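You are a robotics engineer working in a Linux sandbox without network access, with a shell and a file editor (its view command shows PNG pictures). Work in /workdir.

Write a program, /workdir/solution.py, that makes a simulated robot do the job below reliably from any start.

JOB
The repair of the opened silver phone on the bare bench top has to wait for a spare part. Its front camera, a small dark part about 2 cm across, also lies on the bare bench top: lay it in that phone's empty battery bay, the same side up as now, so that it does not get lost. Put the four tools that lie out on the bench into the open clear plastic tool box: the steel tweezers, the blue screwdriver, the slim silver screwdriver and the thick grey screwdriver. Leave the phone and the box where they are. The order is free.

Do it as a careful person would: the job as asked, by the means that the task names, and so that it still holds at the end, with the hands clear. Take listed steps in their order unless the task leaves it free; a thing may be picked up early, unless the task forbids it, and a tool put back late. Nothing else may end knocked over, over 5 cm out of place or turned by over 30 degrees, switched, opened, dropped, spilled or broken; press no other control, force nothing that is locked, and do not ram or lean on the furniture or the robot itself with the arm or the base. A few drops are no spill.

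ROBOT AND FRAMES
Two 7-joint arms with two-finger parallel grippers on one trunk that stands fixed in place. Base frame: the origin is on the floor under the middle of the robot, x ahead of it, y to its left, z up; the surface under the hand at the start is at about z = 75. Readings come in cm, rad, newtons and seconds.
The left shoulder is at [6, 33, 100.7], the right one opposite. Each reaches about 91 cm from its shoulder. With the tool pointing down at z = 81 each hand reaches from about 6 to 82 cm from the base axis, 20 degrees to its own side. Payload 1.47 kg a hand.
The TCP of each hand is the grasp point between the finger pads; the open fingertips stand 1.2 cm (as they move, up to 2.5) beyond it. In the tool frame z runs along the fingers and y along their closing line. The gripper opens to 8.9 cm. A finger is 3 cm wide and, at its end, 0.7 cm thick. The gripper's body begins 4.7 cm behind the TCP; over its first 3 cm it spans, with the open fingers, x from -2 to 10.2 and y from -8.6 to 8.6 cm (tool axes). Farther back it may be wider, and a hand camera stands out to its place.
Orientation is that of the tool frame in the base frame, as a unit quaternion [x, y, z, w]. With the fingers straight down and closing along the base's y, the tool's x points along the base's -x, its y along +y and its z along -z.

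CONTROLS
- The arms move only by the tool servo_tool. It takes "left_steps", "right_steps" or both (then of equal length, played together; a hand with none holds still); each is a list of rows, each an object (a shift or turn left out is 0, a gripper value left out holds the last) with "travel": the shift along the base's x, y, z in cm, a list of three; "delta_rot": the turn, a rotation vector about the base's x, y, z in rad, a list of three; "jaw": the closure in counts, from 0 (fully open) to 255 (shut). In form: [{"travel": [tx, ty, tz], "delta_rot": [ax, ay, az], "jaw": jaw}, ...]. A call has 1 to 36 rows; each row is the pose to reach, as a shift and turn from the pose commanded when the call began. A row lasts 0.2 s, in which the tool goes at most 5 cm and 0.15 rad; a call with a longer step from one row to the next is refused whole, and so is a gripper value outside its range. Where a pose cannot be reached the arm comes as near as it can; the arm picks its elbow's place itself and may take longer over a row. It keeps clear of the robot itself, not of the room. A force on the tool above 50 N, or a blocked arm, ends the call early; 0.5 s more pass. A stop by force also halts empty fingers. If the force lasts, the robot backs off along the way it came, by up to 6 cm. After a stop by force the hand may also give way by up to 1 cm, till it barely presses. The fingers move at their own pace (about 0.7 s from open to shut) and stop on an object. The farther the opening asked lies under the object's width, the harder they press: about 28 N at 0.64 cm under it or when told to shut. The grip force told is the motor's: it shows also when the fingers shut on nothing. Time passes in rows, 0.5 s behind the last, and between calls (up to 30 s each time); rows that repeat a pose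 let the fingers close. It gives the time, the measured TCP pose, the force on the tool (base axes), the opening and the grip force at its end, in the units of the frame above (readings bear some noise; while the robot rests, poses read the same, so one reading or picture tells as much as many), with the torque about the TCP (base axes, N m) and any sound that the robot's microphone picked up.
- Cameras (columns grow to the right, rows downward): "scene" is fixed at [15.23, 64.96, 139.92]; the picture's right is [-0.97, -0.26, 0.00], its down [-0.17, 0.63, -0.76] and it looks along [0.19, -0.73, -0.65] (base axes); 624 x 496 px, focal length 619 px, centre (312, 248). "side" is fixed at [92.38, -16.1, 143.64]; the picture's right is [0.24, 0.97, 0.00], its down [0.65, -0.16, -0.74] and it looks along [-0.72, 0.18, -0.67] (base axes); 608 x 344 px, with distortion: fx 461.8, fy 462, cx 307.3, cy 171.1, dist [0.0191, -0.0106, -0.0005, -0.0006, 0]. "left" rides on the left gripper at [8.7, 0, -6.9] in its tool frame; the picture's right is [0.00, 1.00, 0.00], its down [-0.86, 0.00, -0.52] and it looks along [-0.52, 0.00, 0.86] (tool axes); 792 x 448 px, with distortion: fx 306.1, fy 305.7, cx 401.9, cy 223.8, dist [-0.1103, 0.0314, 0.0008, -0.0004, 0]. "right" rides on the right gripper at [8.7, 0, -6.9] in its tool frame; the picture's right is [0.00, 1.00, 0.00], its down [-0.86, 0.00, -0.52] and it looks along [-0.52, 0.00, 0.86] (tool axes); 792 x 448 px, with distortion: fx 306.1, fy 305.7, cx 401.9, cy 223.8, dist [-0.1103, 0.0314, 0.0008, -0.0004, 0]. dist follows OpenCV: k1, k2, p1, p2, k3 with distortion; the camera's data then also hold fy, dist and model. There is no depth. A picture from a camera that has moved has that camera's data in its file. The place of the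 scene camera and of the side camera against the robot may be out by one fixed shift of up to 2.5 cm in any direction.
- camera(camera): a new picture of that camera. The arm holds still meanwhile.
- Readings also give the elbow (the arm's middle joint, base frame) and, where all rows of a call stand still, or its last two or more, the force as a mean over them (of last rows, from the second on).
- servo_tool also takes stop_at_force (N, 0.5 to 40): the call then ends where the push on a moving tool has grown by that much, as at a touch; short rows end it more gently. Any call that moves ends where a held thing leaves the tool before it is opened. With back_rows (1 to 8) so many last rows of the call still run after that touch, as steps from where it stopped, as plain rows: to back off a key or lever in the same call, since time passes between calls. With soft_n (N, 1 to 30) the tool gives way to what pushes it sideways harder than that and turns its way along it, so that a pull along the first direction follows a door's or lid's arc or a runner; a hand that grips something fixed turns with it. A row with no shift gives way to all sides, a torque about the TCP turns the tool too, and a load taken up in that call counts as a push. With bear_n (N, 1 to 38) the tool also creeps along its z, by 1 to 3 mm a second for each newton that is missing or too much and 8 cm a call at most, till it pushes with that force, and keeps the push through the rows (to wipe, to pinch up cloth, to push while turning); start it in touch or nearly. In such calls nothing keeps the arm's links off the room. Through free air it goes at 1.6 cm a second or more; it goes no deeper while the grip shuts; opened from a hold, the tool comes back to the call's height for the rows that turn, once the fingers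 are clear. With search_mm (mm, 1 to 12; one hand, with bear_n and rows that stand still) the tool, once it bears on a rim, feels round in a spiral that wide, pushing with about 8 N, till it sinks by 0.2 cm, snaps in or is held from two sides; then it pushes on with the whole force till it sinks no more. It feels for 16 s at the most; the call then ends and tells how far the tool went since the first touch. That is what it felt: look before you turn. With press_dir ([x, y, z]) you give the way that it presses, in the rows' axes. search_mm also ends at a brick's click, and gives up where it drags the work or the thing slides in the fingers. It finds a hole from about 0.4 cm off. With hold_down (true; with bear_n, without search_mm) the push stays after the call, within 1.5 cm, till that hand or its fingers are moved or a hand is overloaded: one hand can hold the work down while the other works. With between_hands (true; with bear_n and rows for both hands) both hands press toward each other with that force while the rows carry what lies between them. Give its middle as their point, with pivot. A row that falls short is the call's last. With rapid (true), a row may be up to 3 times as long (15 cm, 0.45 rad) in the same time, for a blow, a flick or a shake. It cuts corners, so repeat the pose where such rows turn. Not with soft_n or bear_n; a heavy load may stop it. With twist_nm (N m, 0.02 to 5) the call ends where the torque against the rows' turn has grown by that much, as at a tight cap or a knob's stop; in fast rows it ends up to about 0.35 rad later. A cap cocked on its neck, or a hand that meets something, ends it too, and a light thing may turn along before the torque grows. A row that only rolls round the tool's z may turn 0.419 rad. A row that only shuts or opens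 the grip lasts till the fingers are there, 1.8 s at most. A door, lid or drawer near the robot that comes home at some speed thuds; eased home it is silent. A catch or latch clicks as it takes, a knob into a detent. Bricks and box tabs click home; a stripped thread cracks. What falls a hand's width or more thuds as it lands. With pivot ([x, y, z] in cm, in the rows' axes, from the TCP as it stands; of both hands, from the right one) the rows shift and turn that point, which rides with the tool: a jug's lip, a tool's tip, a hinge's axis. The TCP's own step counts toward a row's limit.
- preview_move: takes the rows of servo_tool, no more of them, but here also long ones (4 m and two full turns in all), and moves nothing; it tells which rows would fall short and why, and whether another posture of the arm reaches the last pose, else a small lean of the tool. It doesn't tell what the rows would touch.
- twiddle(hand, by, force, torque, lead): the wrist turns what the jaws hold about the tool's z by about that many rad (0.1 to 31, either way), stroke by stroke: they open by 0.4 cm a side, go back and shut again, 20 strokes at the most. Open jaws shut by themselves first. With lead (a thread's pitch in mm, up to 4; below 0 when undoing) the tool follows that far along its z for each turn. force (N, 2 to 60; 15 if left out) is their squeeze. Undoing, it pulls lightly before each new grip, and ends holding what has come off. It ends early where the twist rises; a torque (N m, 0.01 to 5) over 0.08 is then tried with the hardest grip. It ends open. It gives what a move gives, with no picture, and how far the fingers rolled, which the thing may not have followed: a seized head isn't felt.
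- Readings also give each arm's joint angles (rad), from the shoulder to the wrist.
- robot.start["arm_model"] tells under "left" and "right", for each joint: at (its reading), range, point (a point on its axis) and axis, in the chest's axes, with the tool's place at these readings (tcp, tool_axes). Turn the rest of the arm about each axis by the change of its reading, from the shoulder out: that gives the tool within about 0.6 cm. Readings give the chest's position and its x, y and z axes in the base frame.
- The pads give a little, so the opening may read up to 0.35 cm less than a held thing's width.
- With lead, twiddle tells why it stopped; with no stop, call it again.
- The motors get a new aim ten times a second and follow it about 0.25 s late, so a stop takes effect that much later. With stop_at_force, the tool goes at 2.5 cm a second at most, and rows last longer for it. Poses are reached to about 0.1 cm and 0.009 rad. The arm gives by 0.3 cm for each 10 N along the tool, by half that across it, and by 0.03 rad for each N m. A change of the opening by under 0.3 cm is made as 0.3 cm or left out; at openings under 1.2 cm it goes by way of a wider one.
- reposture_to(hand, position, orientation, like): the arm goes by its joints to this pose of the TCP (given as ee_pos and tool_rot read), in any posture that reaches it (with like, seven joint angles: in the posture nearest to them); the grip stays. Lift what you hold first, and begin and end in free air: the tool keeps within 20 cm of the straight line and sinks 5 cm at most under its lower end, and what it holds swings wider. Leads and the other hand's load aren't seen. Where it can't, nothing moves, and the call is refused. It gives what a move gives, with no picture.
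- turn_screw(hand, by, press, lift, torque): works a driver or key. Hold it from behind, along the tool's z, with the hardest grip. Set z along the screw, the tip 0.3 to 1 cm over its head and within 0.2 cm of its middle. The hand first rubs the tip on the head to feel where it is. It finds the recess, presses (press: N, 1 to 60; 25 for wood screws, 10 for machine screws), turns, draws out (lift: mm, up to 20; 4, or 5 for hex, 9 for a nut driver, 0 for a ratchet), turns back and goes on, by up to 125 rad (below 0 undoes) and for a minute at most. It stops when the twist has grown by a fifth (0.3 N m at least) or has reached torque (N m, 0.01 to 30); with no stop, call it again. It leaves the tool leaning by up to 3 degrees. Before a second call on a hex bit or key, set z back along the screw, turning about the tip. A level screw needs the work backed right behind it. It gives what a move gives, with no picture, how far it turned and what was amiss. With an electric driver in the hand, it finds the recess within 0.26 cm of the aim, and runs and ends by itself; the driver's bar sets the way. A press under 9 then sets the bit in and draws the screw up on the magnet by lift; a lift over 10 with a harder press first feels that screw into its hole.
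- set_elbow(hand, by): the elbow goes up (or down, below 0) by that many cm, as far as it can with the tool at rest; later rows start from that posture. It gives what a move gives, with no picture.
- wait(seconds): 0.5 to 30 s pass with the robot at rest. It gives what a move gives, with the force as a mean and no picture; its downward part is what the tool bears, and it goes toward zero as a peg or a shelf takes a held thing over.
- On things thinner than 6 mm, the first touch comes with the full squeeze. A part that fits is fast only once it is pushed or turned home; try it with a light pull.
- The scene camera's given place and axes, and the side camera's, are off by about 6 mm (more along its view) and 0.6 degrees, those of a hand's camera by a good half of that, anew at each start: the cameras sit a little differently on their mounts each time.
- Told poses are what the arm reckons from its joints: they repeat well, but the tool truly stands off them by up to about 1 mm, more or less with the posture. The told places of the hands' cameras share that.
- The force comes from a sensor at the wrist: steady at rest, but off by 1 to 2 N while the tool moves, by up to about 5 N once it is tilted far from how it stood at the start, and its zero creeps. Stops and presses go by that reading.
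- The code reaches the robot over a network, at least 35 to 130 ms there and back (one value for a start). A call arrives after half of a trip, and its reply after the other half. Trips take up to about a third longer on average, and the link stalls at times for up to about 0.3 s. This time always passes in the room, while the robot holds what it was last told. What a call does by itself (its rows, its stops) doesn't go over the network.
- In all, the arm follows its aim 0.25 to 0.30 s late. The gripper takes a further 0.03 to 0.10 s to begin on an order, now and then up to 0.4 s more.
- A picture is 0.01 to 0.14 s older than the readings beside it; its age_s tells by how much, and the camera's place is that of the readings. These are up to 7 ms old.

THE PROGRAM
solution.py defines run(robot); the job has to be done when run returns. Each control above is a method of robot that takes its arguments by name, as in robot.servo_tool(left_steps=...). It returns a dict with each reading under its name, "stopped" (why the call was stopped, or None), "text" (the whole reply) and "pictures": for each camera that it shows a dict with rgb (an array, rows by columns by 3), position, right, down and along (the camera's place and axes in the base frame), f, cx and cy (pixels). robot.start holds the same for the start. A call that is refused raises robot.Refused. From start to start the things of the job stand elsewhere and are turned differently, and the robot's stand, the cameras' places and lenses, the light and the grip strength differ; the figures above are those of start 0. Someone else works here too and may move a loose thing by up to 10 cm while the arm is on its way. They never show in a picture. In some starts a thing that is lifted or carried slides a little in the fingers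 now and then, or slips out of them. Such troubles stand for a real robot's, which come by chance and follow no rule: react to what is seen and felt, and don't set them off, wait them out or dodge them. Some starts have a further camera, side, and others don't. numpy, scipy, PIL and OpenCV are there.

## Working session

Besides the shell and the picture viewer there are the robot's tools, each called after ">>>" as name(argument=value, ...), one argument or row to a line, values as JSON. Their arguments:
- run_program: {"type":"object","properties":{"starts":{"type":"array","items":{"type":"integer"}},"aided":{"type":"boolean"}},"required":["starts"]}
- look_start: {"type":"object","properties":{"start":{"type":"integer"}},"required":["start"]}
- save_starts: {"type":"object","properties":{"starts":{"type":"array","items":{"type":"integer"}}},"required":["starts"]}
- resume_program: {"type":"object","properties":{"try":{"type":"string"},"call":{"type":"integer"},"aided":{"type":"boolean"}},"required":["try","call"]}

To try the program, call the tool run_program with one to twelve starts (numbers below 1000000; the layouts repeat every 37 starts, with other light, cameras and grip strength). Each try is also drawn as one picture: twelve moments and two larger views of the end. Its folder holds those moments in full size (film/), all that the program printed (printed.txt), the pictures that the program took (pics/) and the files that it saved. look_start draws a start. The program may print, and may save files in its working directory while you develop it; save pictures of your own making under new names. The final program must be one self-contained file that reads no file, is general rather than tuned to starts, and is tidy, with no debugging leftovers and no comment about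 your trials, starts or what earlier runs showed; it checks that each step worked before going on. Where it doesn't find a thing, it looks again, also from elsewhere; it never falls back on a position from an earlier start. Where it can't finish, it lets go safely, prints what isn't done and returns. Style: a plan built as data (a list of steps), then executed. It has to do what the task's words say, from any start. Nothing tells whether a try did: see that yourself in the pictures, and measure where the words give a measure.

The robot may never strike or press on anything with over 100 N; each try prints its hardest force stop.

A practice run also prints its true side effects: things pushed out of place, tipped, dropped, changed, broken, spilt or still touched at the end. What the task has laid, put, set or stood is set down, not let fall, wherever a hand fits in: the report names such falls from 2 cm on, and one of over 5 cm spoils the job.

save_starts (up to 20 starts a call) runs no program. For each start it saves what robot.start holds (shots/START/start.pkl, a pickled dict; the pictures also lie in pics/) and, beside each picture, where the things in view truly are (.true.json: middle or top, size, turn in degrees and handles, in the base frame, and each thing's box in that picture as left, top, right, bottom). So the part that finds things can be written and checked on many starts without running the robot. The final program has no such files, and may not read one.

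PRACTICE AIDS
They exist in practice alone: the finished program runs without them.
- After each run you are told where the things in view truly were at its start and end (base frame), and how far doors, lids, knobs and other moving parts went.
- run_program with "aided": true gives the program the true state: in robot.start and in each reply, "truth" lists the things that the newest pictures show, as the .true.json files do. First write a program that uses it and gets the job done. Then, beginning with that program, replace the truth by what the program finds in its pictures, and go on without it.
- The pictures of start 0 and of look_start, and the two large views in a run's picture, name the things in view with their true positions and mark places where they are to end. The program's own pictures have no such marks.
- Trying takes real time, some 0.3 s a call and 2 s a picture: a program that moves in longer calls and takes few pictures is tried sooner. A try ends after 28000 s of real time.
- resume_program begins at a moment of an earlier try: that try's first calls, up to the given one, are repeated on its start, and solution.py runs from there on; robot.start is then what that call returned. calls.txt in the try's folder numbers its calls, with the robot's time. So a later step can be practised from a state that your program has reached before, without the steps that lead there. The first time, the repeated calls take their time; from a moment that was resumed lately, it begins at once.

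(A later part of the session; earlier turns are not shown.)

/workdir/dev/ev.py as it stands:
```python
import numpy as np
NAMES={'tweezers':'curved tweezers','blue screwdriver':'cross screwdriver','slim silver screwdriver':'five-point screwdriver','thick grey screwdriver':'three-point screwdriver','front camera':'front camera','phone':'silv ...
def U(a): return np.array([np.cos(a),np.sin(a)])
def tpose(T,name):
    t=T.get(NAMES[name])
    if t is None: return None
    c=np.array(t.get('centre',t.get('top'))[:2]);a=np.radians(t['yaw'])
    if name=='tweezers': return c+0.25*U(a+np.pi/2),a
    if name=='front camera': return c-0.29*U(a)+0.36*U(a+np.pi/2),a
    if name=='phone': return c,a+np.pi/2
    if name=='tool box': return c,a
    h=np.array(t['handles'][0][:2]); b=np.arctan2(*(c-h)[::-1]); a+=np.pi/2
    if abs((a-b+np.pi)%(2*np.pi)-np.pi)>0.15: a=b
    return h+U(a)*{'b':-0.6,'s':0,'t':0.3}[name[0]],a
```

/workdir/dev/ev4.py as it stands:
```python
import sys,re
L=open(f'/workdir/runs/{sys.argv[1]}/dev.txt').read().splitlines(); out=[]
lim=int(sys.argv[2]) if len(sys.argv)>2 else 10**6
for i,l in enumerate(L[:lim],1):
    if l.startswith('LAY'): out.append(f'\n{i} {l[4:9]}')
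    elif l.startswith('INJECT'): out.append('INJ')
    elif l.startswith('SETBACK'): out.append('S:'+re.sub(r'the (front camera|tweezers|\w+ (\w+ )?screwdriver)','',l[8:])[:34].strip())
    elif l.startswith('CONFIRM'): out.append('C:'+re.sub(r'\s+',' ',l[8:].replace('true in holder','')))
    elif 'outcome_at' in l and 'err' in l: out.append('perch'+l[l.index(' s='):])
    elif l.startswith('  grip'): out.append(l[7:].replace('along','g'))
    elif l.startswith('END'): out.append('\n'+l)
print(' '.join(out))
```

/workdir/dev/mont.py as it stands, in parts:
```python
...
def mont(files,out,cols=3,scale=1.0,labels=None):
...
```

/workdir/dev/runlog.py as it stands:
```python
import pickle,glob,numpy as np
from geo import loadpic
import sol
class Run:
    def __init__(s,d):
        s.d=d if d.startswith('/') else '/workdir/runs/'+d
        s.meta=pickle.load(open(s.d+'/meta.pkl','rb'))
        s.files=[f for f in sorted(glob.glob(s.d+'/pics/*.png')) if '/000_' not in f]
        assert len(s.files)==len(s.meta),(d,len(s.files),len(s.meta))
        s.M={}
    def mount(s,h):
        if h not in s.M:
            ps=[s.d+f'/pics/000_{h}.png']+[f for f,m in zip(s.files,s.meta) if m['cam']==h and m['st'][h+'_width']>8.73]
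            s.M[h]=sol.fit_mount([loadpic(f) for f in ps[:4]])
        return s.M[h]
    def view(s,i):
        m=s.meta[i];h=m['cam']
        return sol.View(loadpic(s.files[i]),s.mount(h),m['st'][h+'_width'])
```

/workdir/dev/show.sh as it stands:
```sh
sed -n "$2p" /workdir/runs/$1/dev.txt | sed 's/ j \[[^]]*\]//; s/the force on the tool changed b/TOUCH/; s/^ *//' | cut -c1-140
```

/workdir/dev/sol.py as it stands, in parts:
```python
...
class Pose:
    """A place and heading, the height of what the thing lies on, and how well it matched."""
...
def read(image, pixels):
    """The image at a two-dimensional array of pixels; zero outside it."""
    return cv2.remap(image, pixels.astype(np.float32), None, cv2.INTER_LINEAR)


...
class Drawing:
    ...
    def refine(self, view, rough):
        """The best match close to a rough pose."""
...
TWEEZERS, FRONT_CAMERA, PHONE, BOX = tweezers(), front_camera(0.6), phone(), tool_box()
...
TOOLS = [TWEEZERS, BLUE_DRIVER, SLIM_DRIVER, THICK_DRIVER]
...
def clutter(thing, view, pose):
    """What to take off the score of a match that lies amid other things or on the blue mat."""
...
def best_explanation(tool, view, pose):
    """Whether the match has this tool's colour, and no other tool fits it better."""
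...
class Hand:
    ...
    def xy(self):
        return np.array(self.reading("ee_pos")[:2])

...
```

>>> run_program(
  starts=[38,40,43,50,57,58],
  aided=true,
)

```text
start 38: the program ran to its end; ended at 431 s after 207 calls; force stops 0; side effects: none; picture: runs/020_start38/film.png
truly, at the start (base frame, cm): front camera middle [41.0, 14.0, 75.2], turned -90.0 degrees; silver housing battery bay top [46.6, 23.9, 75.1], turned -90.0 degrees; curved tweezers middle [41.9, 0.5, 75.1], turned -24.0 degrees; clear tool box top [36.2, -34.6, 75.2], turned -101.0 degrees; five-point screwdriver middle [41.2, -10.0, 75.6], turned -90.0 degrees; cross screwdriver middle [41.8, -5.0, 75.7], turned -91.0 degrees; three-point screwdriver middle [41.8, -15.0, 75.8], turned -90.0 degrees; speaker module middle [42.0, 21.0, 75.3], turned -90.0 degrees; logic board middle [47.9, 22.1, 75.3], turned -90.0 degrees; opened phone middle [47.0, 23.0, 75.3], turned -90.0 degrees; fan dial middle [56.6, 38.1, 95.1], turned to 0.0 degrees (shut 0.0, open 120.0); rear camera middle [53.1, 20.9, 75.3], turned -90.0 degrees; fan rotor middle [59.7, 30.9, 115.6], turned to -0.2 degrees (shut 0.0, open 360.0); tweezer arm middle [41.1, 1.1, 75.5], turned to 3.2 degrees (shut 0.0, open 3.0); three-point screwdriver swivel middle [36.2, -15.0, 75.9], turned to -0.0 degrees (shut 0.0, open 360.0); tilting fan head middle [59.7, 33.9, 115.7], turned to -0.0 degrees (shut 0.0, open 30.0)
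truly, at the end (base frame, cm): front camera middle [44.6, 23.7, 75.3], turned -91.0 degrees; silver housing battery bay top [46.6, 23.9, 75.1], turned -90.0 degrees; curved tweezers middle [38.0, -35.5, 76.3], turned 79.0 degrees; clear tool box top [36.2, -34.7, 75.2], turned -101.0 degrees; five-point screwdriver middle [33.6, -33.8, 76.6], turned -9.0 degrees; cross screwdriver middle [38.8, -35.8, 76.8], turned 171.0 degrees; three-point screwdriver middle [36.3, -35.1, 77.0], turned -11.0 degrees; tweezer arm middle [37.5, -36.4, 76.7], turned to 3.2 degrees (shut 0.0, open 3.0); cross screwdriver swivel middle [37.7, -41.4, 76.9], turned to 70.5 degrees (shut 0.0, open 360.0); tool box lid middle [46.3, -36.6, 76.1], turned to 188.0 degrees (shut 0.0, open 188.0); three-point screwdriver swivel middle [35.3, -40.5, 76.9], turned to 42.6 degrees (shut 0.0, open 360.0); ring magnet middle [37.5, -33.7, 75.7], turned -102.0 degrees; tool box middle [36.1, -34.7, 76.2], turned -101.0 degrees; cotton wad middle [39.2, -29.7, 75.8]; five-point screwdriver swivel middle [32.5, -40.2, 77.0], turned to -46.6 degrees (shut 0.0, open 360.0); brass-capped screwdriver middle [34.3, -33.4, 75.7], turned 160.0 degrees
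truly, parts that move: fan dial turns from 0 (shut) to 120 (open) degrees: 0 at the start, 0 to 0 on the way, 0 at the end; fan rotor turns from 0 (shut) to 360 (open) degrees: -0.2 at the start, -0.2 to -0.2 on the way, -0.2 at the end; tweezer arm turns from 0 (shut) to 3 (open) degrees: 3.2 at the start, -0 to 3.2 on the way, 3.2 at the end; three-point screwdriver swivel turns from 0 (shut) to 360 (open) degrees: -0 at the start, -0.2 to 46.8 on the way, 42.6 at the end; tilting fan head turns from 0 (shut) to 30 (open) degrees: -0 at the start, -0 to -0 on the way, -0 at the end; brass-capped screwdriver swivel turns from 0 (shut) to 360 (open) degrees: -0.2 at the start, -0.2 to 21 on the way, 21 at the end; flat screwdriver swivel turns from 0 (shut) to 360 (open) degrees: 0 at the start, -0.1 to 0 on the way, -0.1 at the end; five-point screwdriver swivel turns from 0 (shut) to 360 (open) degrees: 0.1 at the start, -60.1 to 0.1 on the way, -46.6 at the end
6 lines []

start 40: the program ran to its end; ended at 768 s after 356 calls; force stops 0; side effects: none; picture: runs/020_start40/film.png
truly, at the start (base frame, cm): front camera middle [39.2, 13.5, 75.2], turned 107.0 degrees; silver housing battery bay top [46.6, 23.9, 75.1], turned -90.0 degrees; curved tweezers middle [47.5, 9.9, 75.1], turned -155.0 degrees; clear tool box top [37.4, -29.3, 75.2], turned 108.0 degrees; five-point screwdriver middle [41.2, -10.0, 75.6], turned -90.0 degrees; cross screwdriver middle [41.8, -5.0, 75.7], turned -91.0 degrees; three-point screwdriver middle [41.8, -15.0, 75.8], turned -90.0 degrees; flat screwdriver swivel middle [42.8, -35.4, 75.9], turned to 0.0 degrees (shut 0.0, open 360.0); flat screwdriver middle [41.4, -30.2, 75.9], turned 15.0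 degrees; fan rotor middle [59.7, 30.9, 115.6], turned to -0.2 degrees (shut 0.0, open 360.0); brass-capped screwdriver swivel middle [40.7, -35.5, 75.8], turned to -0.1 degrees (shut 0.0, open 360.0); brass-capped screwdriver middle [39.7, -29.5, 75.7], turned 10.0 degrees; tilting fan head middle [59.7, 33.9, 115.7], turned to -0.0 degrees (shut 0.0, open 30.0); tool box middle [37.5, -29.3, 76.2], turned 108.0 degrees; cotton wad middle [37.3, -35.1, 75.9]; ring magnet middle [36.8, -30.8, 75.7], turned 108.0 degrees
truly, at the end (base frame, cm): front camera middle [42.0, 18.4, 75.2], turned 108.0 degrees; silver housing battery bay top [46.6, 23.9, 75.1], turned -90.0 degrees; curved tweezers middle [35.4, -29.9, 76.3], turned -72.0 degrees; clear tool box top [37.4, -29.3, 75.2], turned 109.0 degrees; five-point screwdriver middle [40.0, -28.4, 76.6], turned -167.0 degrees; cross screwdriver middle [34.4, -29.4, 76.8], turned -165.0 degrees; three-point screwdriver middle [37.4, -28.8, 77.0], turned 20.0 degrees; flat screwdriver swivel middle [42.8, -35.4, 75.9], turned to -0.1 degrees (shut 0.0, open 360.0); brass-capped screwdriver swivel middle [40.8, -35.5, 75.8], turned to -0.7 degrees (shut 0.0, open 360.0); flat screwdriver middle [41.5, -30.2, 75.9], turned 15.0 degrees; cotton wad middle [37.3, -35.1, 75.8]; brass-capped screwdriver middle [39.7, -29.5, 75.7], turned 11.0 degrees; tweezer arm middle [35.4, -28.9, 76.7], turned to 3.2 degrees (shut 0.0, open 3.0); ring magnet middle [36.8, -30.8, 75.7], turned 108.0 degrees; tool box middle [37.5, -29.3, 76.2], turned 109.0 degrees; three-point screwdriver swivel middle [35.6, -23.5, 76.9], turned to 19.8 degrees (shut 0.0, open 360.0)
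truly, parts that move: flat screwdriver swivel turns from 0 (shut) to 360 (open) degrees: 0 at the start, -0.1 to 0 on the way, -0.1 at the end; fan rotor turns from 0 (shut) to 360 (open) degrees: -0.2 at the start, -0.2 to -0.2 on the way, -0.2 at the end; brass-capped screwdriver swivel turns from 0 (shut) to 360 (open) degrees: -0.1 at the start, -1.1 to 1.9 on the way, -0.7 at the end; tilting fan head turns from 0 (shut) to 30 (open) degrees: -0 at the start, -0 to -0 on the way, -0 at the end; fan dial turns from 0 (shut) to 120 (open) degrees: 0 at the start, 0 to 0 on the way, 0 at the end; tool box lid turns from 0 (shut) to 188 (open) degrees: 188 at the start, 188 to 188 on the way, 188 at the end; cross screwdriver swivel turns from 0 (shut) to 360 (open) degrees: 0.1 at the start, -18.6 to 7.1 on the way, 4.8 at the end; tweezer arm turns from 0 (shut) to 3 (open) degrees: 3.2 at the start, -0 to 3.2 on the way, 3.2 at the end
23 lines ['Not done: front camera into the phone.']

start 43: the program ran to its end; ended at 476 s after 234 calls; force stops 0; side effects: none; picture: runs/020_start43/film.png
truly, at the start (base frame, cm): front camera middle [40.6, 16.1, 75.2], turned 79.0 degrees; silver housing battery bay top [46.6, 23.9, 75.1], turned -90.0 degrees; curved tweezers middle [39.6, 1.2, 75.1], turned -9.0 degrees; clear tool box top [37.6, -34.1, 75.2], turned -110.0 degrees; five-point screwdriver middle [41.2, -10.0, 75.6], turned -90.0 degrees; cross screwdriver middle [41.8, -5.0, 75.7], turned -91.0 degrees; three-point screwdriver middle [41.8, -15.0, 75.8], turned -90.0 degrees; fan rotor middle [59.7, 30.9, 115.6], turned to -0.2 degrees (shut 0.0, open 360.0); tilting fan head middle [59.7, 33.9, 115.7], turned to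 -0.0 degrees (shut 0.0, open 30.0); fan dial middle [56.6, 38.1, 95.1], turned to 0.0 degrees (shut 0.0, open 120.0); speaker module middle [42.0, 21.0, 75.3], turned -90.0 degrees; logic board middle [47.9, 22.1, 75.3], turned -90.0 degrees; opened phone middle [47.0, 23.0, 75.3], turned -90.0 degrees; flat screwdriver swivel middle [37.2, -26.0, 75.9], turned to 0.0 degrees (shut 0.0, open 360.0); brass-capped screwdriver swivel middle [38.8, -27.2, 75.8], turned to -0.2 degrees (shut 0.0, open 360.0); rear camera middle [53.1, 20.9, 75.3], turned -90.0 degrees
truly, at the end (base frame, cm): front camera middle [45.3, 24.2, 75.3], turned 89.0 degrees; silver housing battery bay top [46.6, 23.9, 75.1], turned -90.0 degrees; curved tweezers middle [39.1, -35.2, 76.3], turned 67.0 degrees; clear tool box top [37.7, -34.2, 75.2], turned -109.0 degrees; five-point screwdriver middle [35.1, -33.3, 76.6], turned -36.0 degrees; cross screwdriver middle [39.8, -35.9, 76.8], turned -19.0 degrees; three-point screwdriver middle [37.2, -34.8, 77.0], turned 162.0 degrees; tweezer arm middle [38.4, -36.0, 76.7], turned to 3.2 degrees (shut 0.0, open 3.0); cross screwdriver swivel middle [37.9, -41.2, 76.9], turned to -15.0 degrees (shut 0.0, open 360.0); three-point screwdriver swivel middle [35.5, -40.0, 76.9], turned to 18.7 degrees (shut 0.0, open 360.0); tool box lid middle [47.4, -37.6, 76.1], turned to 188.0 degrees (shut 0.0, open 188.0); ring magnet middle [39.1, -33.4, 75.7], turned -110.0 degrees; tool box middle [37.6, -34.2, 76.2], turned -109.0 degrees; cotton wad middle [41.3, -29.7, 75.8]; brass-capped screwdriver middle [36.0, -32.7, 75.7], turned 154.0 degrees; rubber press block middle [35.9, -41.1, 75.6], turned -109.0 degrees
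truly, parts that move: fan rotor turns from 0 (shut) to 360 (open) degrees: -0.2 at the start, -0.2 to -0.2 on the way, -0.2 at the end; tilting fan head turns from 0 (shut) to 30 (open) degrees: -0 at the start, -0 to -0 on the way, -0 at the end; fan dial turns from 0 (shut) to 120 (open) degrees: 0 at the start, 0 to 0 on the way, 0 at the end; flat screwdriver swivel turns from 0 (shut) to 360 (open) degrees: 0 at the start, -0.1 to 0 on the way, -0.1 at the end; brass-capped screwdriver swivel turns from 0 (shut) to 360 (open) degrees: -0.2 at the start, -8 to 0.5 on the way, -5.1 at the end; three-point screwdriver swivel turns from 0 (shut) to 360 (open) degrees: -0 at the start, -0 to 20.3 on the way, 18.7 at the end; tool box lid turns from 0 (shut) to 188 (open) degrees: 188 at the start, 188 to 188 on the way, 188 at the end; tweezer arm turns from 0 (shut) to 3 (open) degrees: 3.2 at the start, -0 to 3.2 on the way, 3.2 at the end
9 lines []

start 50: the program ran to its end; ended at 429 s after 213 calls; force stops 0; side effects: none; picture: runs/020_start50/film.png
truly, at the start (base frame, cm): front camera middle [36.0, 19.0, 75.2], turned -90.0 degrees; silver housing battery bay top [41.6, 28.9, 75.1], turned -90.0 degrees; curved tweezers middle [43.3, 10.0, 75.1], turned -82.0 degrees; clear tool box top [40.7, -30.3, 75.2], turned 69.0 degrees; five-point screwdriver middle [36.2, -5.0, 75.6], turned -90.0 degrees; cross screwdriver middle [36.8, 0.0, 75.7], turned -91.0 degrees; three-point screwdriver middle [36.8, -10.0, 75.8], turned -90.0 degrees; fan rotor middle [54.7, 35.9, 115.6], turned to -0.2 degrees (shut 0.0, open 360.0); tilting fan head middle [54.7, 38.9, 115.7], turned to -0.0 degrees (shut 0.0, open 30.0); rubber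 press block middle [42.7, -23.5, 75.6], turned 70.0 degrees; fan dial middle [51.6, 43.1, 95.1], turned to 0.0 degrees (shut 0.0, open 120.0); tool box middle [40.8, -30.4, 76.2], turned 69.0 degrees; ring magnet middle [39.3, -31.1, 75.7], turned 69.0 degrees; tool box lid middle [31.1, -26.7, 76.1], turned to 188.0 degrees (shut 0.0, open 188.0); brass-capped screwdriver middle [42.3, -31.9, 75.7], turned -29.0 degrees; three-point screwdriver swivel middle [31.3, -10.0, 75.9], turned to -0.0 degrees (shut 0.0, open 360.0)
truly, at the end (base frame, cm): front camera middle [39.5, 28.7, 75.3], turned -90.0 degrees; silver housing battery bay top [41.6, 28.9, 75.1], turned -90.0 degrees; curved tweezers middle [39.8, -29.9, 76.8], turned -111.0 degrees; clear tool box top [40.5, -30.2, 75.2], turned 70.0 degrees; five-point screwdriver middle [43.3, -31.4, 76.6], turned 146.0 degrees; cross screwdriver middle [38.9, -27.1, 76.6], turned 160.0 degrees; three-point screwdriver middle [40.9, -29.9, 77.0], turned 160.0 degrees; flat screwdriver middle [43.4, -33.5, 75.9], turned -26.0 degrees; flat screwdriver swivel middle [41.0, -38.3, 75.9], turned to 8.6 degrees (shut 0.0, open 360.0); brass-capped screwdriver swivel middle [39.5, -37.1, 75.8], turned to 24.5 degrees (shut 0.0, open 360.0); brass-capped screwdriver middle [42.4, -31.8, 75.7], turned -29.0 degrees; cotton wad middle [36.9, -34.7, 75.8]; tweezer arm middle [39.9, -29.0, 76.3], turned to 3.2 degrees (shut 0.0, open 3.0); ring magnet middle [39.2, -30.9, 75.7], turned 69.0 degrees; tool box middle [40.7, -30.2, 76.2], turned 70.0 degrees; three-point screwdriver swivel middle [42.8, -24.7, 76.9], turned to 0.1 degrees (shut 0.0, open 360.0)
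truly, parts that move: fan rotor turns from 0 (shut) to 360 (open) degrees: -0.2 at the start, -0.2 to -0.2 on the way, -0.2 at the end; tilting fan head turns from 0 (shut) to 30 (open) degrees: -0 at the start, -0 to -0 on the way, -0 at the end; fan dial turns from 0 (shut) to 120 (open) degrees: 0 at the start, 0 to 0 on the way, 0 at the end; tool box lid turns from 0 (shut) to 188 (open) degrees: 188 at the start, 188 to 188 on the way, 188 at the end; three-point screwdriver swivel turns from 0 (shut) to 360 (open) degrees: -0 at the start, -0.1 to 9.1 on the way, 0.1 at the end; flat screwdriver swivel turns from 0 (shut) to 360 (open) degrees: 0 at the start, 0 to 8.6 on the way, 8.6 at the end; brass-capped screwdriver swivel turns from 0 (shut) to 360 (open) degrees: -0.3 at the start, -8.3 to 24.5 on the way, 24.5 at the end; tweezer arm turns from 0 (shut) to 3 (open) degrees: 3.2 at the start, 0 to 3.2 on the way, 3.2 at the end
7 lines []

start 57: the program ran to its end; ended at 1335 s after 620 calls; force stops 0; side effects: none; picture: runs/020_start57/film.png
truly, at the start (base frame, cm): front camera middle [34.8, 15.7, 75.2], turned 7.0 degrees; silver housing battery bay top [41.6, 23.9, 75.1], turned -90.0 degrees; curved tweezers middle [43.8, 3.0, 75.1], turned 44.0 degrees; clear tool box top [39.9, -28.4, 75.2], turned 156.0 degrees; five-point screwdriver middle [36.2, -10.0, 75.6], turned -90.0 degrees; cross screwdriver middle [36.8, -5.0, 75.7], turned -91.0 degrees; three-point screwdriver middle [36.8, -15.0, 75.8], turned -90.0 degrees; fan rotor middle [54.7, 30.9, 115.6], turned to -0.2 degrees (shut 0.0, open 360.0); tilting fan head middle [54.7, 33.9, 115.7], turned to -0.0 degrees (shut 0.0, open 30.0); fan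 dial middle [51.6, 38.1, 95.1], turned to 0.0 degrees (shut 0.0, open 120.0); flat screwdriver middle [43.3, -26.1, 75.9], turned 62.0 degrees; brass-capped screwdriver middle [41.6, -26.9, 75.7], turned 57.0 degrees; tool box middle [39.9, -28.3, 76.2], turned 156.0 degrees; flat screwdriver swivel middle [48.0, -28.6, 75.9], turned to 0.0 degrees (shut 0.0, open 360.0); ring magnet middle [40.6, -29.9, 75.7], turned 155.0 degrees; three-point screwdriver swivel middle [31.2, -15.0, 75.9], turned to -0.0 degrees (shut 0.0, open 360.0)
truly, at the end (base frame, cm): front camera middle [40.2, 23.5, 75.3], turned -1.0 degrees; silver housing battery bay top [41.6, 23.9, 75.1], turned -90.0 degrees; curved tweezers middle [39.3, -29.6, 76.3], turned -21.0 degrees; clear tool box top [40.5, -27.9, 75.2], turned 157.0 degrees; five-point screwdriver middle [36.5, -12.2, 75.6], turned -87.0 degrees; cross screwdriver middle [37.4, -13.3, 75.7], turned 97.0 degrees; three-point screwdriver middle [39.7, -27.5, 77.0], turned 66.0 degrees; tool box lid middle [36.5, -37.3, 76.1], turned to 188.0 degrees (shut 0.0, open 188.0); tweezer arm middle [38.5, -29.0, 76.7], turned to 3.2 degrees (shut 0.0, open 3.0); cotton wad middle [44.8, -31.8, 75.8]; ring magnet middle [41.2, -29.3, 75.7], turned 156.0 degrees; brass-capped screwdriver swivel middle [47.4, -29.5, 75.8], turned to 2.0 degrees (shut 0.0, open 360.0); tool box middle [40.6, -27.8, 76.2], turned 157.0 degrees; brass-capped screwdriver middle [42.2, -26.3, 75.7], turned 58.0 degrees; flat screwdriver middle [43.9, -25.6, 75.9], turned 63.0 degrees; flat screwdriver swivel middle [48.6, -28.0, 75.9], turned to 0.0 degrees (shut 0.0, open 360.0)
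truly, parts that move: fan rotor turns from 0 (shut) to 360 (open) degrees: -0.2 at the start, -0.2 to -0.2 on the way, -0.2 at the end; tilting fan head turns from 0 (shut) to 30 (open) degrees: -0 at the start, -0 to -0 on the way, -0 at the end; fan dial turns from 0 (shut) to 120 (open) degrees: 0 at the start, 0 to 0 on the way, 0 at the end; flat screwdriver swivel turns from 0 (shut) to 360 (open) degrees: 0 at the start, -0.2 to 0 on the way, 0 at the end; three-point screwdriver swivel turns from 0 (shut) to 360 (open) degrees: -0 at the start, -0 to 155.2 on the way, 109.6 at the end; brass-capped screwdriver swivel turns from 0 (shut) to 360 (open) degrees: -0.2 at the start, -0.9 to 2 on the way, 2 at the end; tool box lid turns from 0 (shut) to 188 (open) degrees: 188 at the start, 188 to 188 on the way, 188 at the end; tweezer arm turns from 0 (shut) to 3 (open) degrees: 3.2 at the start, -0 to 3.2 on the way, 3.2 at the end
51 lines ['Not done: blue screwdriver into the tool box.', 'Not done: slim silver screwdriver into the tool box.']

start 58: the program ran to its end; ended at 790 s after 402 calls; force stops 0; side effects: none; picture: runs/020_start58/film.png
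truly, at the start (base frame, cm): front camera middle [37.7, 9.2, 75.2], turned -96.0 degrees; silver housing battery bay top [41.6, 18.9, 75.1], turned -90.0 degrees; curved tweezers middle [32.7, 4.7, 75.1], turned -6.0 degrees; clear tool box top [41.5, -39.6, 75.2], turned 8.0 degrees; five-point screwdriver middle [36.2, -15.0, 75.6], turned -90.0 degrees; cross screwdriver middle [36.8, -10.0, 75.7], turned -91.0 degrees; three-point screwdriver middle [36.8, -20.0, 75.8], turned -90.0 degrees; fan rotor middle [54.7, 25.9, 115.6], turned to -0.2 degrees (shut 0.0, open 360.0); tilting fan head middle [54.7, 28.9, 115.7], turned to -0.0 degrees (shut 0.0, open 30.0); tool box lid middle [40.1, -29.4, 76.2], turned to 188.0 degrees (shut 0.0, open 188.0); fan dial middle [51.6, 33.1, 95.1], turned to 0.0 degrees (shut 0.0, open 120.0); ring magnet middle [40.2, -38.7, 75.7], turned 7.0 degrees; tool box middle [41.5, -39.7, 76.2], turned 8.0 degrees; rubber press block middle [48.4, -38.1, 75.6], turned 8.0 degrees; cotton wad middle [35.8, -38.5, 75.9]; brass-capped screwdriver middle [40.9, -41.8, 75.7], turned -91.0 degrees
truly, at the end (base frame, cm): front camera middle [39.5, 18.6, 75.3], turned -91.0 degrees; silver housing battery bay top [41.6, 18.9, 75.1], turned -90.0 degrees; curved tweezers middle [38.4, -23.2, 76.1], turned -174.0 degrees; clear tool box top [42.5, -36.9, 75.2], turned 10.0 degrees; five-point screwdriver middle [43.2, -39.7, 75.8], turned -87.0 degrees; cross screwdriver middle [43.3, -34.1, 76.8], turned 100.0 degrees; three-point screwdriver middle [43.8, -37.2, 77.0], turned -84.0 degrees; three-point screwdriver swivel middle [49.3, -36.7, 77.0], turned to 16.1 degrees (shut 0.0, open 360.0); ring magnet middle [41.1, -36.1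, 75.7], turned 9.0 degrees; tool box middle [42.5, -37.0, 76.2], turned 10.0 degrees; cross screwdriver swivel middle [48.9, -33.0, 76.9], turned to -288.2 degrees (shut 0.0, open 360.0); brass-capped screwdriver middle [41.9, -38.7, 75.7], turned -82.0 degrees; cotton wad middle [36.7, -36.0, 75.9]; flat screwdriver middle [41.0, -41.1, 75.9], turned -87.0 degrees; brass-capped screwdriver swivel middle [35.9, -39.6, 75.8], turned to 8.8 degrees (shut 0.0, open 360.0); five-point screwdriver swivel middle [49.7, -39.4, 76.1], turned to 35.9 degrees (shut 0.0, open 360.0)
truly, parts that move: fan rotor turns from 0 (shut) to 360 (open) degrees: -0.2 at the start, -0.2 to -0.2 on the way, -0.2 at the end; tilting fan head turns from 0 (shut) to 30 (open) degrees: -0 at the start, -0 to -0 on the way, -0 at the end; tool box lid turns from 0 (shut) to 188 (open) degrees: 188 at the start, 187.4 to 188 on the way, 188 at the end; fan dial turns from 0 (shut) to 120 (open) degrees: 0 at the start, 0 to 0 on the way, 0 at the end; brass-capped screwdriver swivel turns from 0 (shut) to 360 (open) degrees: -0.1 at the start, -14.3 to 8.8 on the way, 8.8 at the end; flat screwdriver swivel turns from 0 (shut) to 360 (open) degrees: 0 at the start, -6.2 to 0.1 on the way, 0 at the end; tweezer arm turns from 0 (shut) to 3 (open) degrees: 3.2 at the start, -0 to 3.2 on the way, 3.2 at the end; cross screwdriver swivel turns from 0 (shut) to 360 (open) degrees: 0.1 at the start, -324.1 to 0.1 on the way, -288.2 at the end
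25 lines []
```

```bash
cd /workdir; for s in 40 57 58; do echo == $s; python3 dev/ev4.py 020_start$s | cut -c1-230 | head -24; done
```

```text
== 40

22 front INJ S:left hand: injected slip C:False [-4.9 -5.9] 108 z 75.2 tilt 0 
59 front g -1.2 w 1.00 op 2.80 room 0.68 g 1.2 w 1.00 op 2.15 room 0.04 g -1.2 w 1.00 op 2.80 room 0.68 g 1.2 w 1.00 op 2.15 room 0.04 S:could not be found again C:False [-4.9 -5.9] 108 z 75.2 tilt 0 
88 front g -1.2 w 1.00 op 2.80 room 0.69 g 1.2 w 1.00 op 2.15 room 0.02 g -1.2 w 1.00 op 2.80 room 0.69 g 1.2 w 1.00 op 2.15 room 0.02 S:could not be found again C:False [-4.9 -5.9] 108 z 75.2 tilt 0 
111 front g -1.2 w 1.00 op 2.80 room 0.71 g 1.2 w 1.00 op 2.15 room 0.02 g -1.2 w 1.00 op 2.80 room 0.71 g 1.2 w 1.00 op 2.15 room 0.02 S:could not be found again C:False [-4.9 -5.9] 108 z 75.2 tilt 0 
134 front g -1.2 w 1.00 op 2.80 room 0.72 g 1.2 w 1.00 op 2.15 room 0.07 g -1.2 w 1.00 op 2.80 room 0.72 g 1.2 w 1.00 op 2.15 room 0.07 S:could not be found again C:False [-4.9 -5.9] 108 z 75.2 tilt 0 
157 front g -1.2 w 1.00 op 2.80 room 0.73 g 1.2 w 1.00 op 2.15 room 0.09 g -1.2 w 1.00 op 2.80 room 0.73 g 1.2 w 1.00 op 2.15 room 0.09 S:could not be found again C:False [-4.9 -5.9] 108 z 75.2 tilt 0 
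180 front g -1.2 w 1.00 op 2.80 room 0.68 g 1.2 w 1.00 op 2.15 room 0.03 g -1.2 w 1.00 op 2.80 room 0.68 g 1.2 w 1.00 op 2.15 room 0.03 S:could not be found again C:False [-4.9 -5.9] 108 z 75.2 tilt 0 
203 front g -1.2 w 1.00 op 2.80 room 0.66 g 1.2 w 1.00 op 2.15 room 0.03 g -1.2 w 1.00 op 2.80 room 0.66 g 1.2 w 1.00 op 2.15 room 0.03 S:could not be found again C:False [-4.9 -5.9] 108 z 75.2 tilt 0 
219 tweez INJ S:right hand: injected slip C:False [ 25.6 -14.6] 109 z 75.1 tilt 0 
257 tweez C:True [-0. 1.6] -180 z 76.3 tilt 2 
293 blue  INJ S:right hand: injected slip C:False [19.8 -9.2] -99 z 75.7 tilt 89 
327 blue  g 2.0 w 1.27 op 2.42 room 0.24 S:first had to be drawn into the op 
347 blue  C:True [2.5 2.6] 179 z 76.8 tilt 90 
384 slim  INJ S:right hand: injected slip C:False [17. -8.2] -111 z 75.6 tilt 87 
418 slim  C:True [ 1.3 -3. ] 174 z 76.6 tilt 94 
454 thick INJ S:right hand: injected slip C:False [ 9.4 -6.2] -114 z 75.9 tilt 90 
488 thick g 3.0 w 1.68 op 3.48 room 0.84 S:first had to be drawn into the op 
508 thick C:True [ 1.4 -0.2] 179 z 77.0 tilt 91 
558 front g -1.2 w 1.00 op 2.80 room 0.71 g 1.2 w 1.00 op 2.15 room 0.08 g -1.2 w 1.00 op 2.80 room 0.71 g 1.2 w 1.00 op 2.15 room 0.08 S:could not be found again C:False [-4.9 -5.9] 108 z 75.2 tilt 0 
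580 front g -1.2 w 1.00 op 2.80 room 0.69 g 1.2 w 1.00 op 2.15 room 0.05 g -1.2 w 1.00 op 2.80 room 0.69 g 1.2 w 1.00 op 2.15 room 0.05 S:could not be found again C:False [-4.9 -5.9] 108 z 75.2 tilt 0 
603 front g -1.2 w 1.00 op 2.80 room 0.66 g 1.2 w 1.00 op 2.15 room 0.03 g -1.2 w 1.00 op 2.80 room 0.66 g 1.2 w 1.00 op 2.15 room 0.03 S:could not be found again C:False [-4.9 -5.9] 108 z 75.2 tilt 0 
626 front g -1.2 w 1.00 op 2.80 room 0.72 g 1.2 w 1.00 op 2.15 room 0.06 g -1.2 w 1.00 op 2.80 room 0.72 g 1.2 w 1.00 op 2.15 room 0.06 S:could not be found again C:False [-4.9 -5.9] 108 z 75.2 tilt 0 
649 front g -1.2 w 1.00 op 2.80 room 0.69 g 1.2 w 1.00 op 2.15 room 0.03 g -1.2 w 1.00 op 2.80 room 0.69 g 1.2 w 1.00 op 2.15 room 0.03 S:could not be found again C:False [-4.9 -5.9] 108 z 75.2 tilt 0 
== 57

22 front INJ S:left hand: injected slip C:False [-6.5 -7.7] -5 z 75.2 tilt 0 
59 front C:True [-1.7 -0. ] -1 z 75.3 tilt 0 
93 tweez INJ S:right hand: injected slip C:False [ 6.3 -20.8] -161 z 75.1 tilt 0 
131 tweez g 1.5 w 1.12 op 2.92 room 0.64 C:True [0.4 1.5] -180 z 76.3 tilt 2 
168 blue  INJ S:right hand: injected slip C:False [ 11. -13.7] -154 z 75.7 tilt 89 
204 blue  g -3.5 w 1.64 op 3.04 room -0.07 S:first had to be drawn into the op 
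226 blue  S:lay otherwise than expected 
232 blue  g 0.0 w 1.27 op 3.07 room 0.35 S:first had to be drawn into the op 
254 blue  S:lay otherwise than expected 
260 blue  g 1.5 w 1.27 op 3.07 room 0.89 S:the fingers did not close on C:False [ 11.1 -14.1] -150 z 75.7 tilt 89 
288 blue  g 4.5 w 1.27 op 3.07 room 0.37 S:first had to be drawn into the op 
311 blue  S:lay otherwise than expected 
317 slim  S:could not be found again C:False [ 12.5 -15.1] -149 z 75.6 tilt 87 
340 slim  S:could not be found again C:False [ 12.5 -15.1] -149 z 75.6 tilt 87 
363 slim  S:could not be found again C:False [ 12.5 -15.1] -149 z 75.6 tilt 87 
386 slim  S:could not be found again C:False [ 12.5 -15.1] -149 z 75.6 tilt 87 
409 slim  S:could not be found again C:False [ 12.5 -15.1] -149 z 75.6 tilt 87 
432 slim  S:could not be found again C:False [ 12.5 -15.1] -149 z 75.6 tilt 87 
455 slim  S:could not be found again C:False [ 12.5 -15.1] -149 z 75.6 tilt 87 
478 slim  S:could not be found again C:False [ 12.5 -15.1] -149 z 75.6 tilt 87 
489 thick S:lay otherwise than expected 
495 thick g 4.5 w 0.53 op 1.93 room 0.71 S:first had to be drawn into the op 
516 thick INJ S:right hand: injected slip C:False [ 3.1 -5.9] -180 z 75.8 tilt 89 
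== 58

23 front INJ S:left hand: injected slip C:False [-3.8 -8.4] -86 z 75.2 tilt 0 
60 front C:True [-1.7 -0. ] -91 z 75.3 tilt 0 
94 tweez S:had moved 
108 tweez S:lay otherwise than expected 
114 tweez INJ S:right hand: injected slip C:False [ 0.2 14.2] -178 z 75.7 tilt 8 
148 tweez g 0.0 w 1.12 op 2.92 room -0.38 S:the fingers did not close on C:False [ 0.3 14.3] -178 z 75.6 tilt 8 
178 tweez g -1.5 w 1.10 op 2.90 room -0.60 S:the fingers did not close on C:False [ 0.1 14.3] -177 z 75.6 tilt 8 
215 tweez g 0.5 w 1.12 op 2.52 room -0.31 S:first had to be drawn into the op 
240 tweez g 2.5 w 1.10 op 2.10 room 0.59 S:first had to be drawn into the op 
262 tweez g 3.0 w 1.07 op 2.22 room 0.64 S:first had to be drawn into the op 
282 blue  INJ S:right hand: injected slip C:False [ 0.1 18.4] -15 z 75.7 tilt 89 
323 blue  g 3.5 w 1.27 op 2.42 room -0.03 S:first had to be drawn into the op 
348 blue  g -5.0 w 1.64 op 3.44 room 0.35 S:first had to be drawn into the op 
372 blue  S:lay otherwise than expected 
378 blue  g -2.5 w 1.64 op 3.44 room 0.30 S:first had to be drawn into the op 
399 blue  S:lay otherwise than expected 
405 blue  g -4.0 w 1.64 op 3.44 room 0.59 S:first had to be drawn into the op 
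427 blue  S:lay otherwise than expected 
433 slim  S:lay otherwise than expected 
439 slim  INJ S:right hand: injected slip C:False [ 2.1 28.2] -57 z 75.6 tilt 87 
473 slim  C:True [ 1.6 -3. ] 171 z 76.6 tilt 94 
509 thick S:lay otherwise than expected 
515 thick g 0.0 w 1.68 op 2.83 room 0.27 S:first had to be drawn into the op 
```

```bash
cd /workdir; bash dev/show.sh 020_start40 52,66; python3 dev/ev4.py 020_start58 | cut -c1-200 | tail -n +22;  bash dev/show.sh 020_start58 275,283; grep -n "find tweez" runs/020_start58/dev.txt | tail -8; cat dev/mont.py
```

```text
mv 71.6 l [23.95, 46.02, 96.51] yaw 90 w 8.88 g 0.1 F [0.0, -0.3, 0.1] 
mv 72.5 r [42.04, -35.99, 98.51] yaw -90 w 8.88 g 0.0 F [-0.2, -0.2, -0.3] 
pic 6 survey:front camera
find front camera 25 None  TRUE (41.75,18.01,108) l=0.0 s=0.00
mv 76.9 r [41.94, 2.12, 99.47] yaw -90 w 8.88 g 0.0 F [-0.5, 0.0, -0.3] 
pic 7 survey:front camera
find front camera 25 (41.78,18.07,107) l=0.0 s=0.76  err(0.04,-0.05,-1.0)
LAY front camera
grip along -1.2 w 1.00 op 2.80 room 0.68
grip along 1.2 w 1.00 op 2.15 room 0.04
grip along -1.2 w 1.00 op 2.80 room 0.68
grip along 1.2 w 1.00 op 2.15 room 0.04
mv 80.8 r [42.02, -36.09, 98.48] yaw -90 w 8.88 g 0.1 F [-0.2, 0.0, -0.4] 
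mv 85.3 l [41.86, 18.06, 83.45] yaw 107 w 8.88 g 0.1 F [-0.4, 0.3, 0.1] 
pic 8 pick:front camera
473 slim  C:True [ 1.6 -3. ] 171 z 76.6 tilt 94 
509 thick S:lay otherwise than expected 
515 thick g 0.0 w 1.68 op 2.83 room 0.27 S:first had to be drawn into the op 
537 thick g 0.0 w 1.68 op 2.83 room 0.45 INJ S:right hand: injected slip C:False [-1. 14.5] -44 z 76.9 tilt 94 
572 thick g -4.5 w 1.76 op 3.16 room 0.53 S:had moved 
586 thick S:lay otherwise than expected 
592 thick g -1.5 w 1.68 op 3.48 room -0.38 C:True [ 2.1 -0.2] -179 z 77.0 tilt 91 
674 tweez g 1.5 w 1.12 op 2.92 room 0.67 S:the right hand lost its hold C:True [-1.7 14. ] 175 z 76.1 tilt 107 
714 blue  C:True [2.9 2.6] -180 z 76.8 tilt 89 
END front -1.7 -0.0 -91 z 75.3 t 0 
END tweez -1.7 14.0 176 z 76.1 t 108 
END blue  2.9 2.6 -180 z 76.8 t 89 
END slim  1.5 -3.1 170 z 75.8 t 87 
END thick 2.1 -0.6 175 z 77.0 t 90
mv 314.9 r [34.71, -23.84, 78.45] yaw -168 w 0.96 g 27.8 F [0.3, -0.1, 0.1] 
H slide -3.32 side 0.17 dz -0.15 tilt 8
mv 315.7 r [34.72, -23.85, 78.68] yaw -168 w 0.96 g 27.5 F [0.2, 0.0, 0.4] 
H slide -3.32 side 0.16 dz -0.18 tilt 8
mv 316.6 r [34.71, -23.85, 78.68] yaw -168 w 1.56 g 0.1 F [0.4, 0.2, 0.2] 
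mv 318.2 r [34.72, -23.89, 83.46] yaw -168 w 1.56 g 0.0 F [0.1, 0.2, 0.1] 
SETBACK the tweezers first had to be drawn into the open
LAY blue screwdriver
mv 323.4 r [35.11, -9.99, 83.5] yaw 1 w 8.84 g 0.0 F [0.1, 0.4, 0.3] 
266:  find tweezers 13 (37.59,-23.00,-168) l=0.0 s=0.64  err(0.37,-0.03,-1.5)
663:  find tweezers 25 None  TRUE (38.54,-22.95,-170) l=0.0 s=0.00
670:  find tweezers 25 (38.64,-22.94,-171) l=0.7 s=0.67  err(-0.09,0.01,-0.8)
677:  find tweezers 2 (38.50,-22.92,-170) l=0.7 s=0.81  err(0.04,-0.04,-0.2)
703:  find tweezers 25 None  TRUE (38.42,-23.55,-175) l=0.0 s=0.00
706:  find tweezers 25 None  TRUE (38.42,-23.55,-175) l=0.0 s=0.00
709:  find tweezers 25 None  TRUE (38.42,-23.55,-175) l=0.0 s=0.00
712:  find tweezers 25 None  TRUE (38.42,-23.55,-175) l=0.0 s=0.00
import sys,cv2,numpy as np
def mont(files,out,cols=3,scale=1.0,labels=None):
    ims=[]
    for i,f in enumerate(files):
        im=cv2.imread(f) if isinstance(f,str) else f.copy()
        if im is None: continue
        if scale!=1: im=cv2.resize(im,None,fx=scale,fy=scale,interpolation=cv2.INTER_AREA if scale<1 else cv2.INTER_CUBIC)
        lab=labels[i] if labels else (f.replace('/workdir/','') if isinstance(f,str) else str(i))
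        cv2.putText(im,str(lab),(4,14),cv2.FONT_HERSHEY_SIMPLEX,0.45,(0,0,255),1)
        ims.append(im)
    h=max(i.shape[0] for i in ims);w=max(i.shape[1] for i in ims)
    rows=(len(ims)+cols-1)//cols
    M=np.zeros((rows*h,cols*w,3),np.uint8)
    for k,i in enumerate(ims):
        M[k//cols*h:k//cols*h+i.shape[0],k%cols*w:k%cols*w+i.shape[1]]=i
    cv2.imwrite(out,M)
if __name__=='__main__':
    mont(sys.argv[4:],sys.argv[1],int(sys.argv[2]),float(sys.argv[3]))
```

```bash
cd /workdir/dev; cat > t18.py <<'E'
import sys,cv2,re
from runlog import *
from sol import *
from ev import *
from mont import mont
TH={t.name:t for t in TOOLS+[FRONT_CAMERA]}
fs=[]
for d in ('020_start40','020_start57'):
    R=Run(d); L=open(R.d+'/dev.txt').read().splitlines(); seen=set()
    for k,l in enumerate(L):
        m=re.match(r'  pic (\d+) pick:(.*)',l)
        if m and any('not be found again' in x or 'otherwise' in x for x in L[k+1:k+5]):
            i=int(m[1]); th=TH[m[2]]; P=Pose(*tpose(R.meta[i]['T'],m[2])); key=(m[2],tuple(P.xy.round(0)))
            if key in seen: continue
            seen.add(key); v=R.view(i); p=th.drawing.refine(v,P)
            print(d,i,m[2],round(p.score,2),'clutter',round(clutter(th,v,p),2),th in TOOLS and best_explanation(th,v,p),[x.strip() for x in L[k+1:k+3]]); fs.append(R.files[i])
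mont([cv2.imread(f)[100:400,220:580] for f in fs[:6]],'/tmp/m.png',3,1.0)
E
python3 t18.py
```

```text
020_start40 8 front camera 0.72 clutter 0.05 False ['find front camera 2 None  TRUE (41.75,18.01,108) l=0.0 s=0.00', 'find front camera 13 None  TRUE (41.75,18.01,108) l=0.0 s=0.00']
020_start57 32 blue screwdriver 0.76 clutter 0.04 True ['find blue screwdriver 2 None  TRUE (35.30,-10.60,0) l=0.0 s=0.00', 'find blue screwdriver 13 (35.32,-10.59,2) l=0.0 s=0.72  err(0.02,0.01,1.6)']
020_start57 35 blue screwdriver 0.74 clutter 0.07 True ['find blue screwdriver 2 None  TRUE (35.40,-10.36,6) l=0.0 s=0.00', 'find blue screwdriver 13 (35.41,-10.39,6) l=0.0 s=0.67  err(-0.00,-0.03,0.4)']
020_start57 44 slim silver screwdriver 0.57 clutter 0.05 False ['find slim silver screwdriver 2 None  TRUE (34.60,-9.50,7) l=0.0 s=0.00', 'find slim silver screwdriver 13 None  TRUE (34.60,-9.50,7) l=0.0 s=0.00']
020_start57 88 thick grey screwdriver 0.77 clutter 0.0 True ['find thick grey screwdriver 2 None  TRUE (36.20,-19.68,4) l=0.0 s=0.00', 'find thick grey screwdriver 13 (36.01,-19.71,2) l=0.0 s=0.77  err(-0.19,-0.02,-2.4)']
020_start57 99 thick grey screwdriver 0.72 clutter 0.03 True ['find thick grey screwdriver 2 None  TRUE (39.77,-20.82,-24) l=0.0 s=0.00', 'find thick grey screwdriver 13 (39.56,-20.80,-24) l=0.0 s=0.69  err(-0.21,-0.06,0.3)']
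020_start57 150 slim silver screwdriver 0.58 clutter 0.05 True ['find slim silver screwdriver 2 None  TRUE (35.20,-12.30,3) l=0.0 s=0.00', 'find slim silver screwdriver 13 None  TRUE (35.20,-12.30,3) l=0.0 s=0.00']
020_start57 207 thick grey screwdriver 0.78 clutter 0.0 True ['find thick grey screwdriver 2 (39.60,-19.88,-24) l=0.0 s=0.78  err(-0.18,-0.03,0.3)', 'find thick grey screwdriver 13 (39.60,-19.88,-24) l=0.0 s=0.78  err(-0.18,-0.03,0.3)']
```

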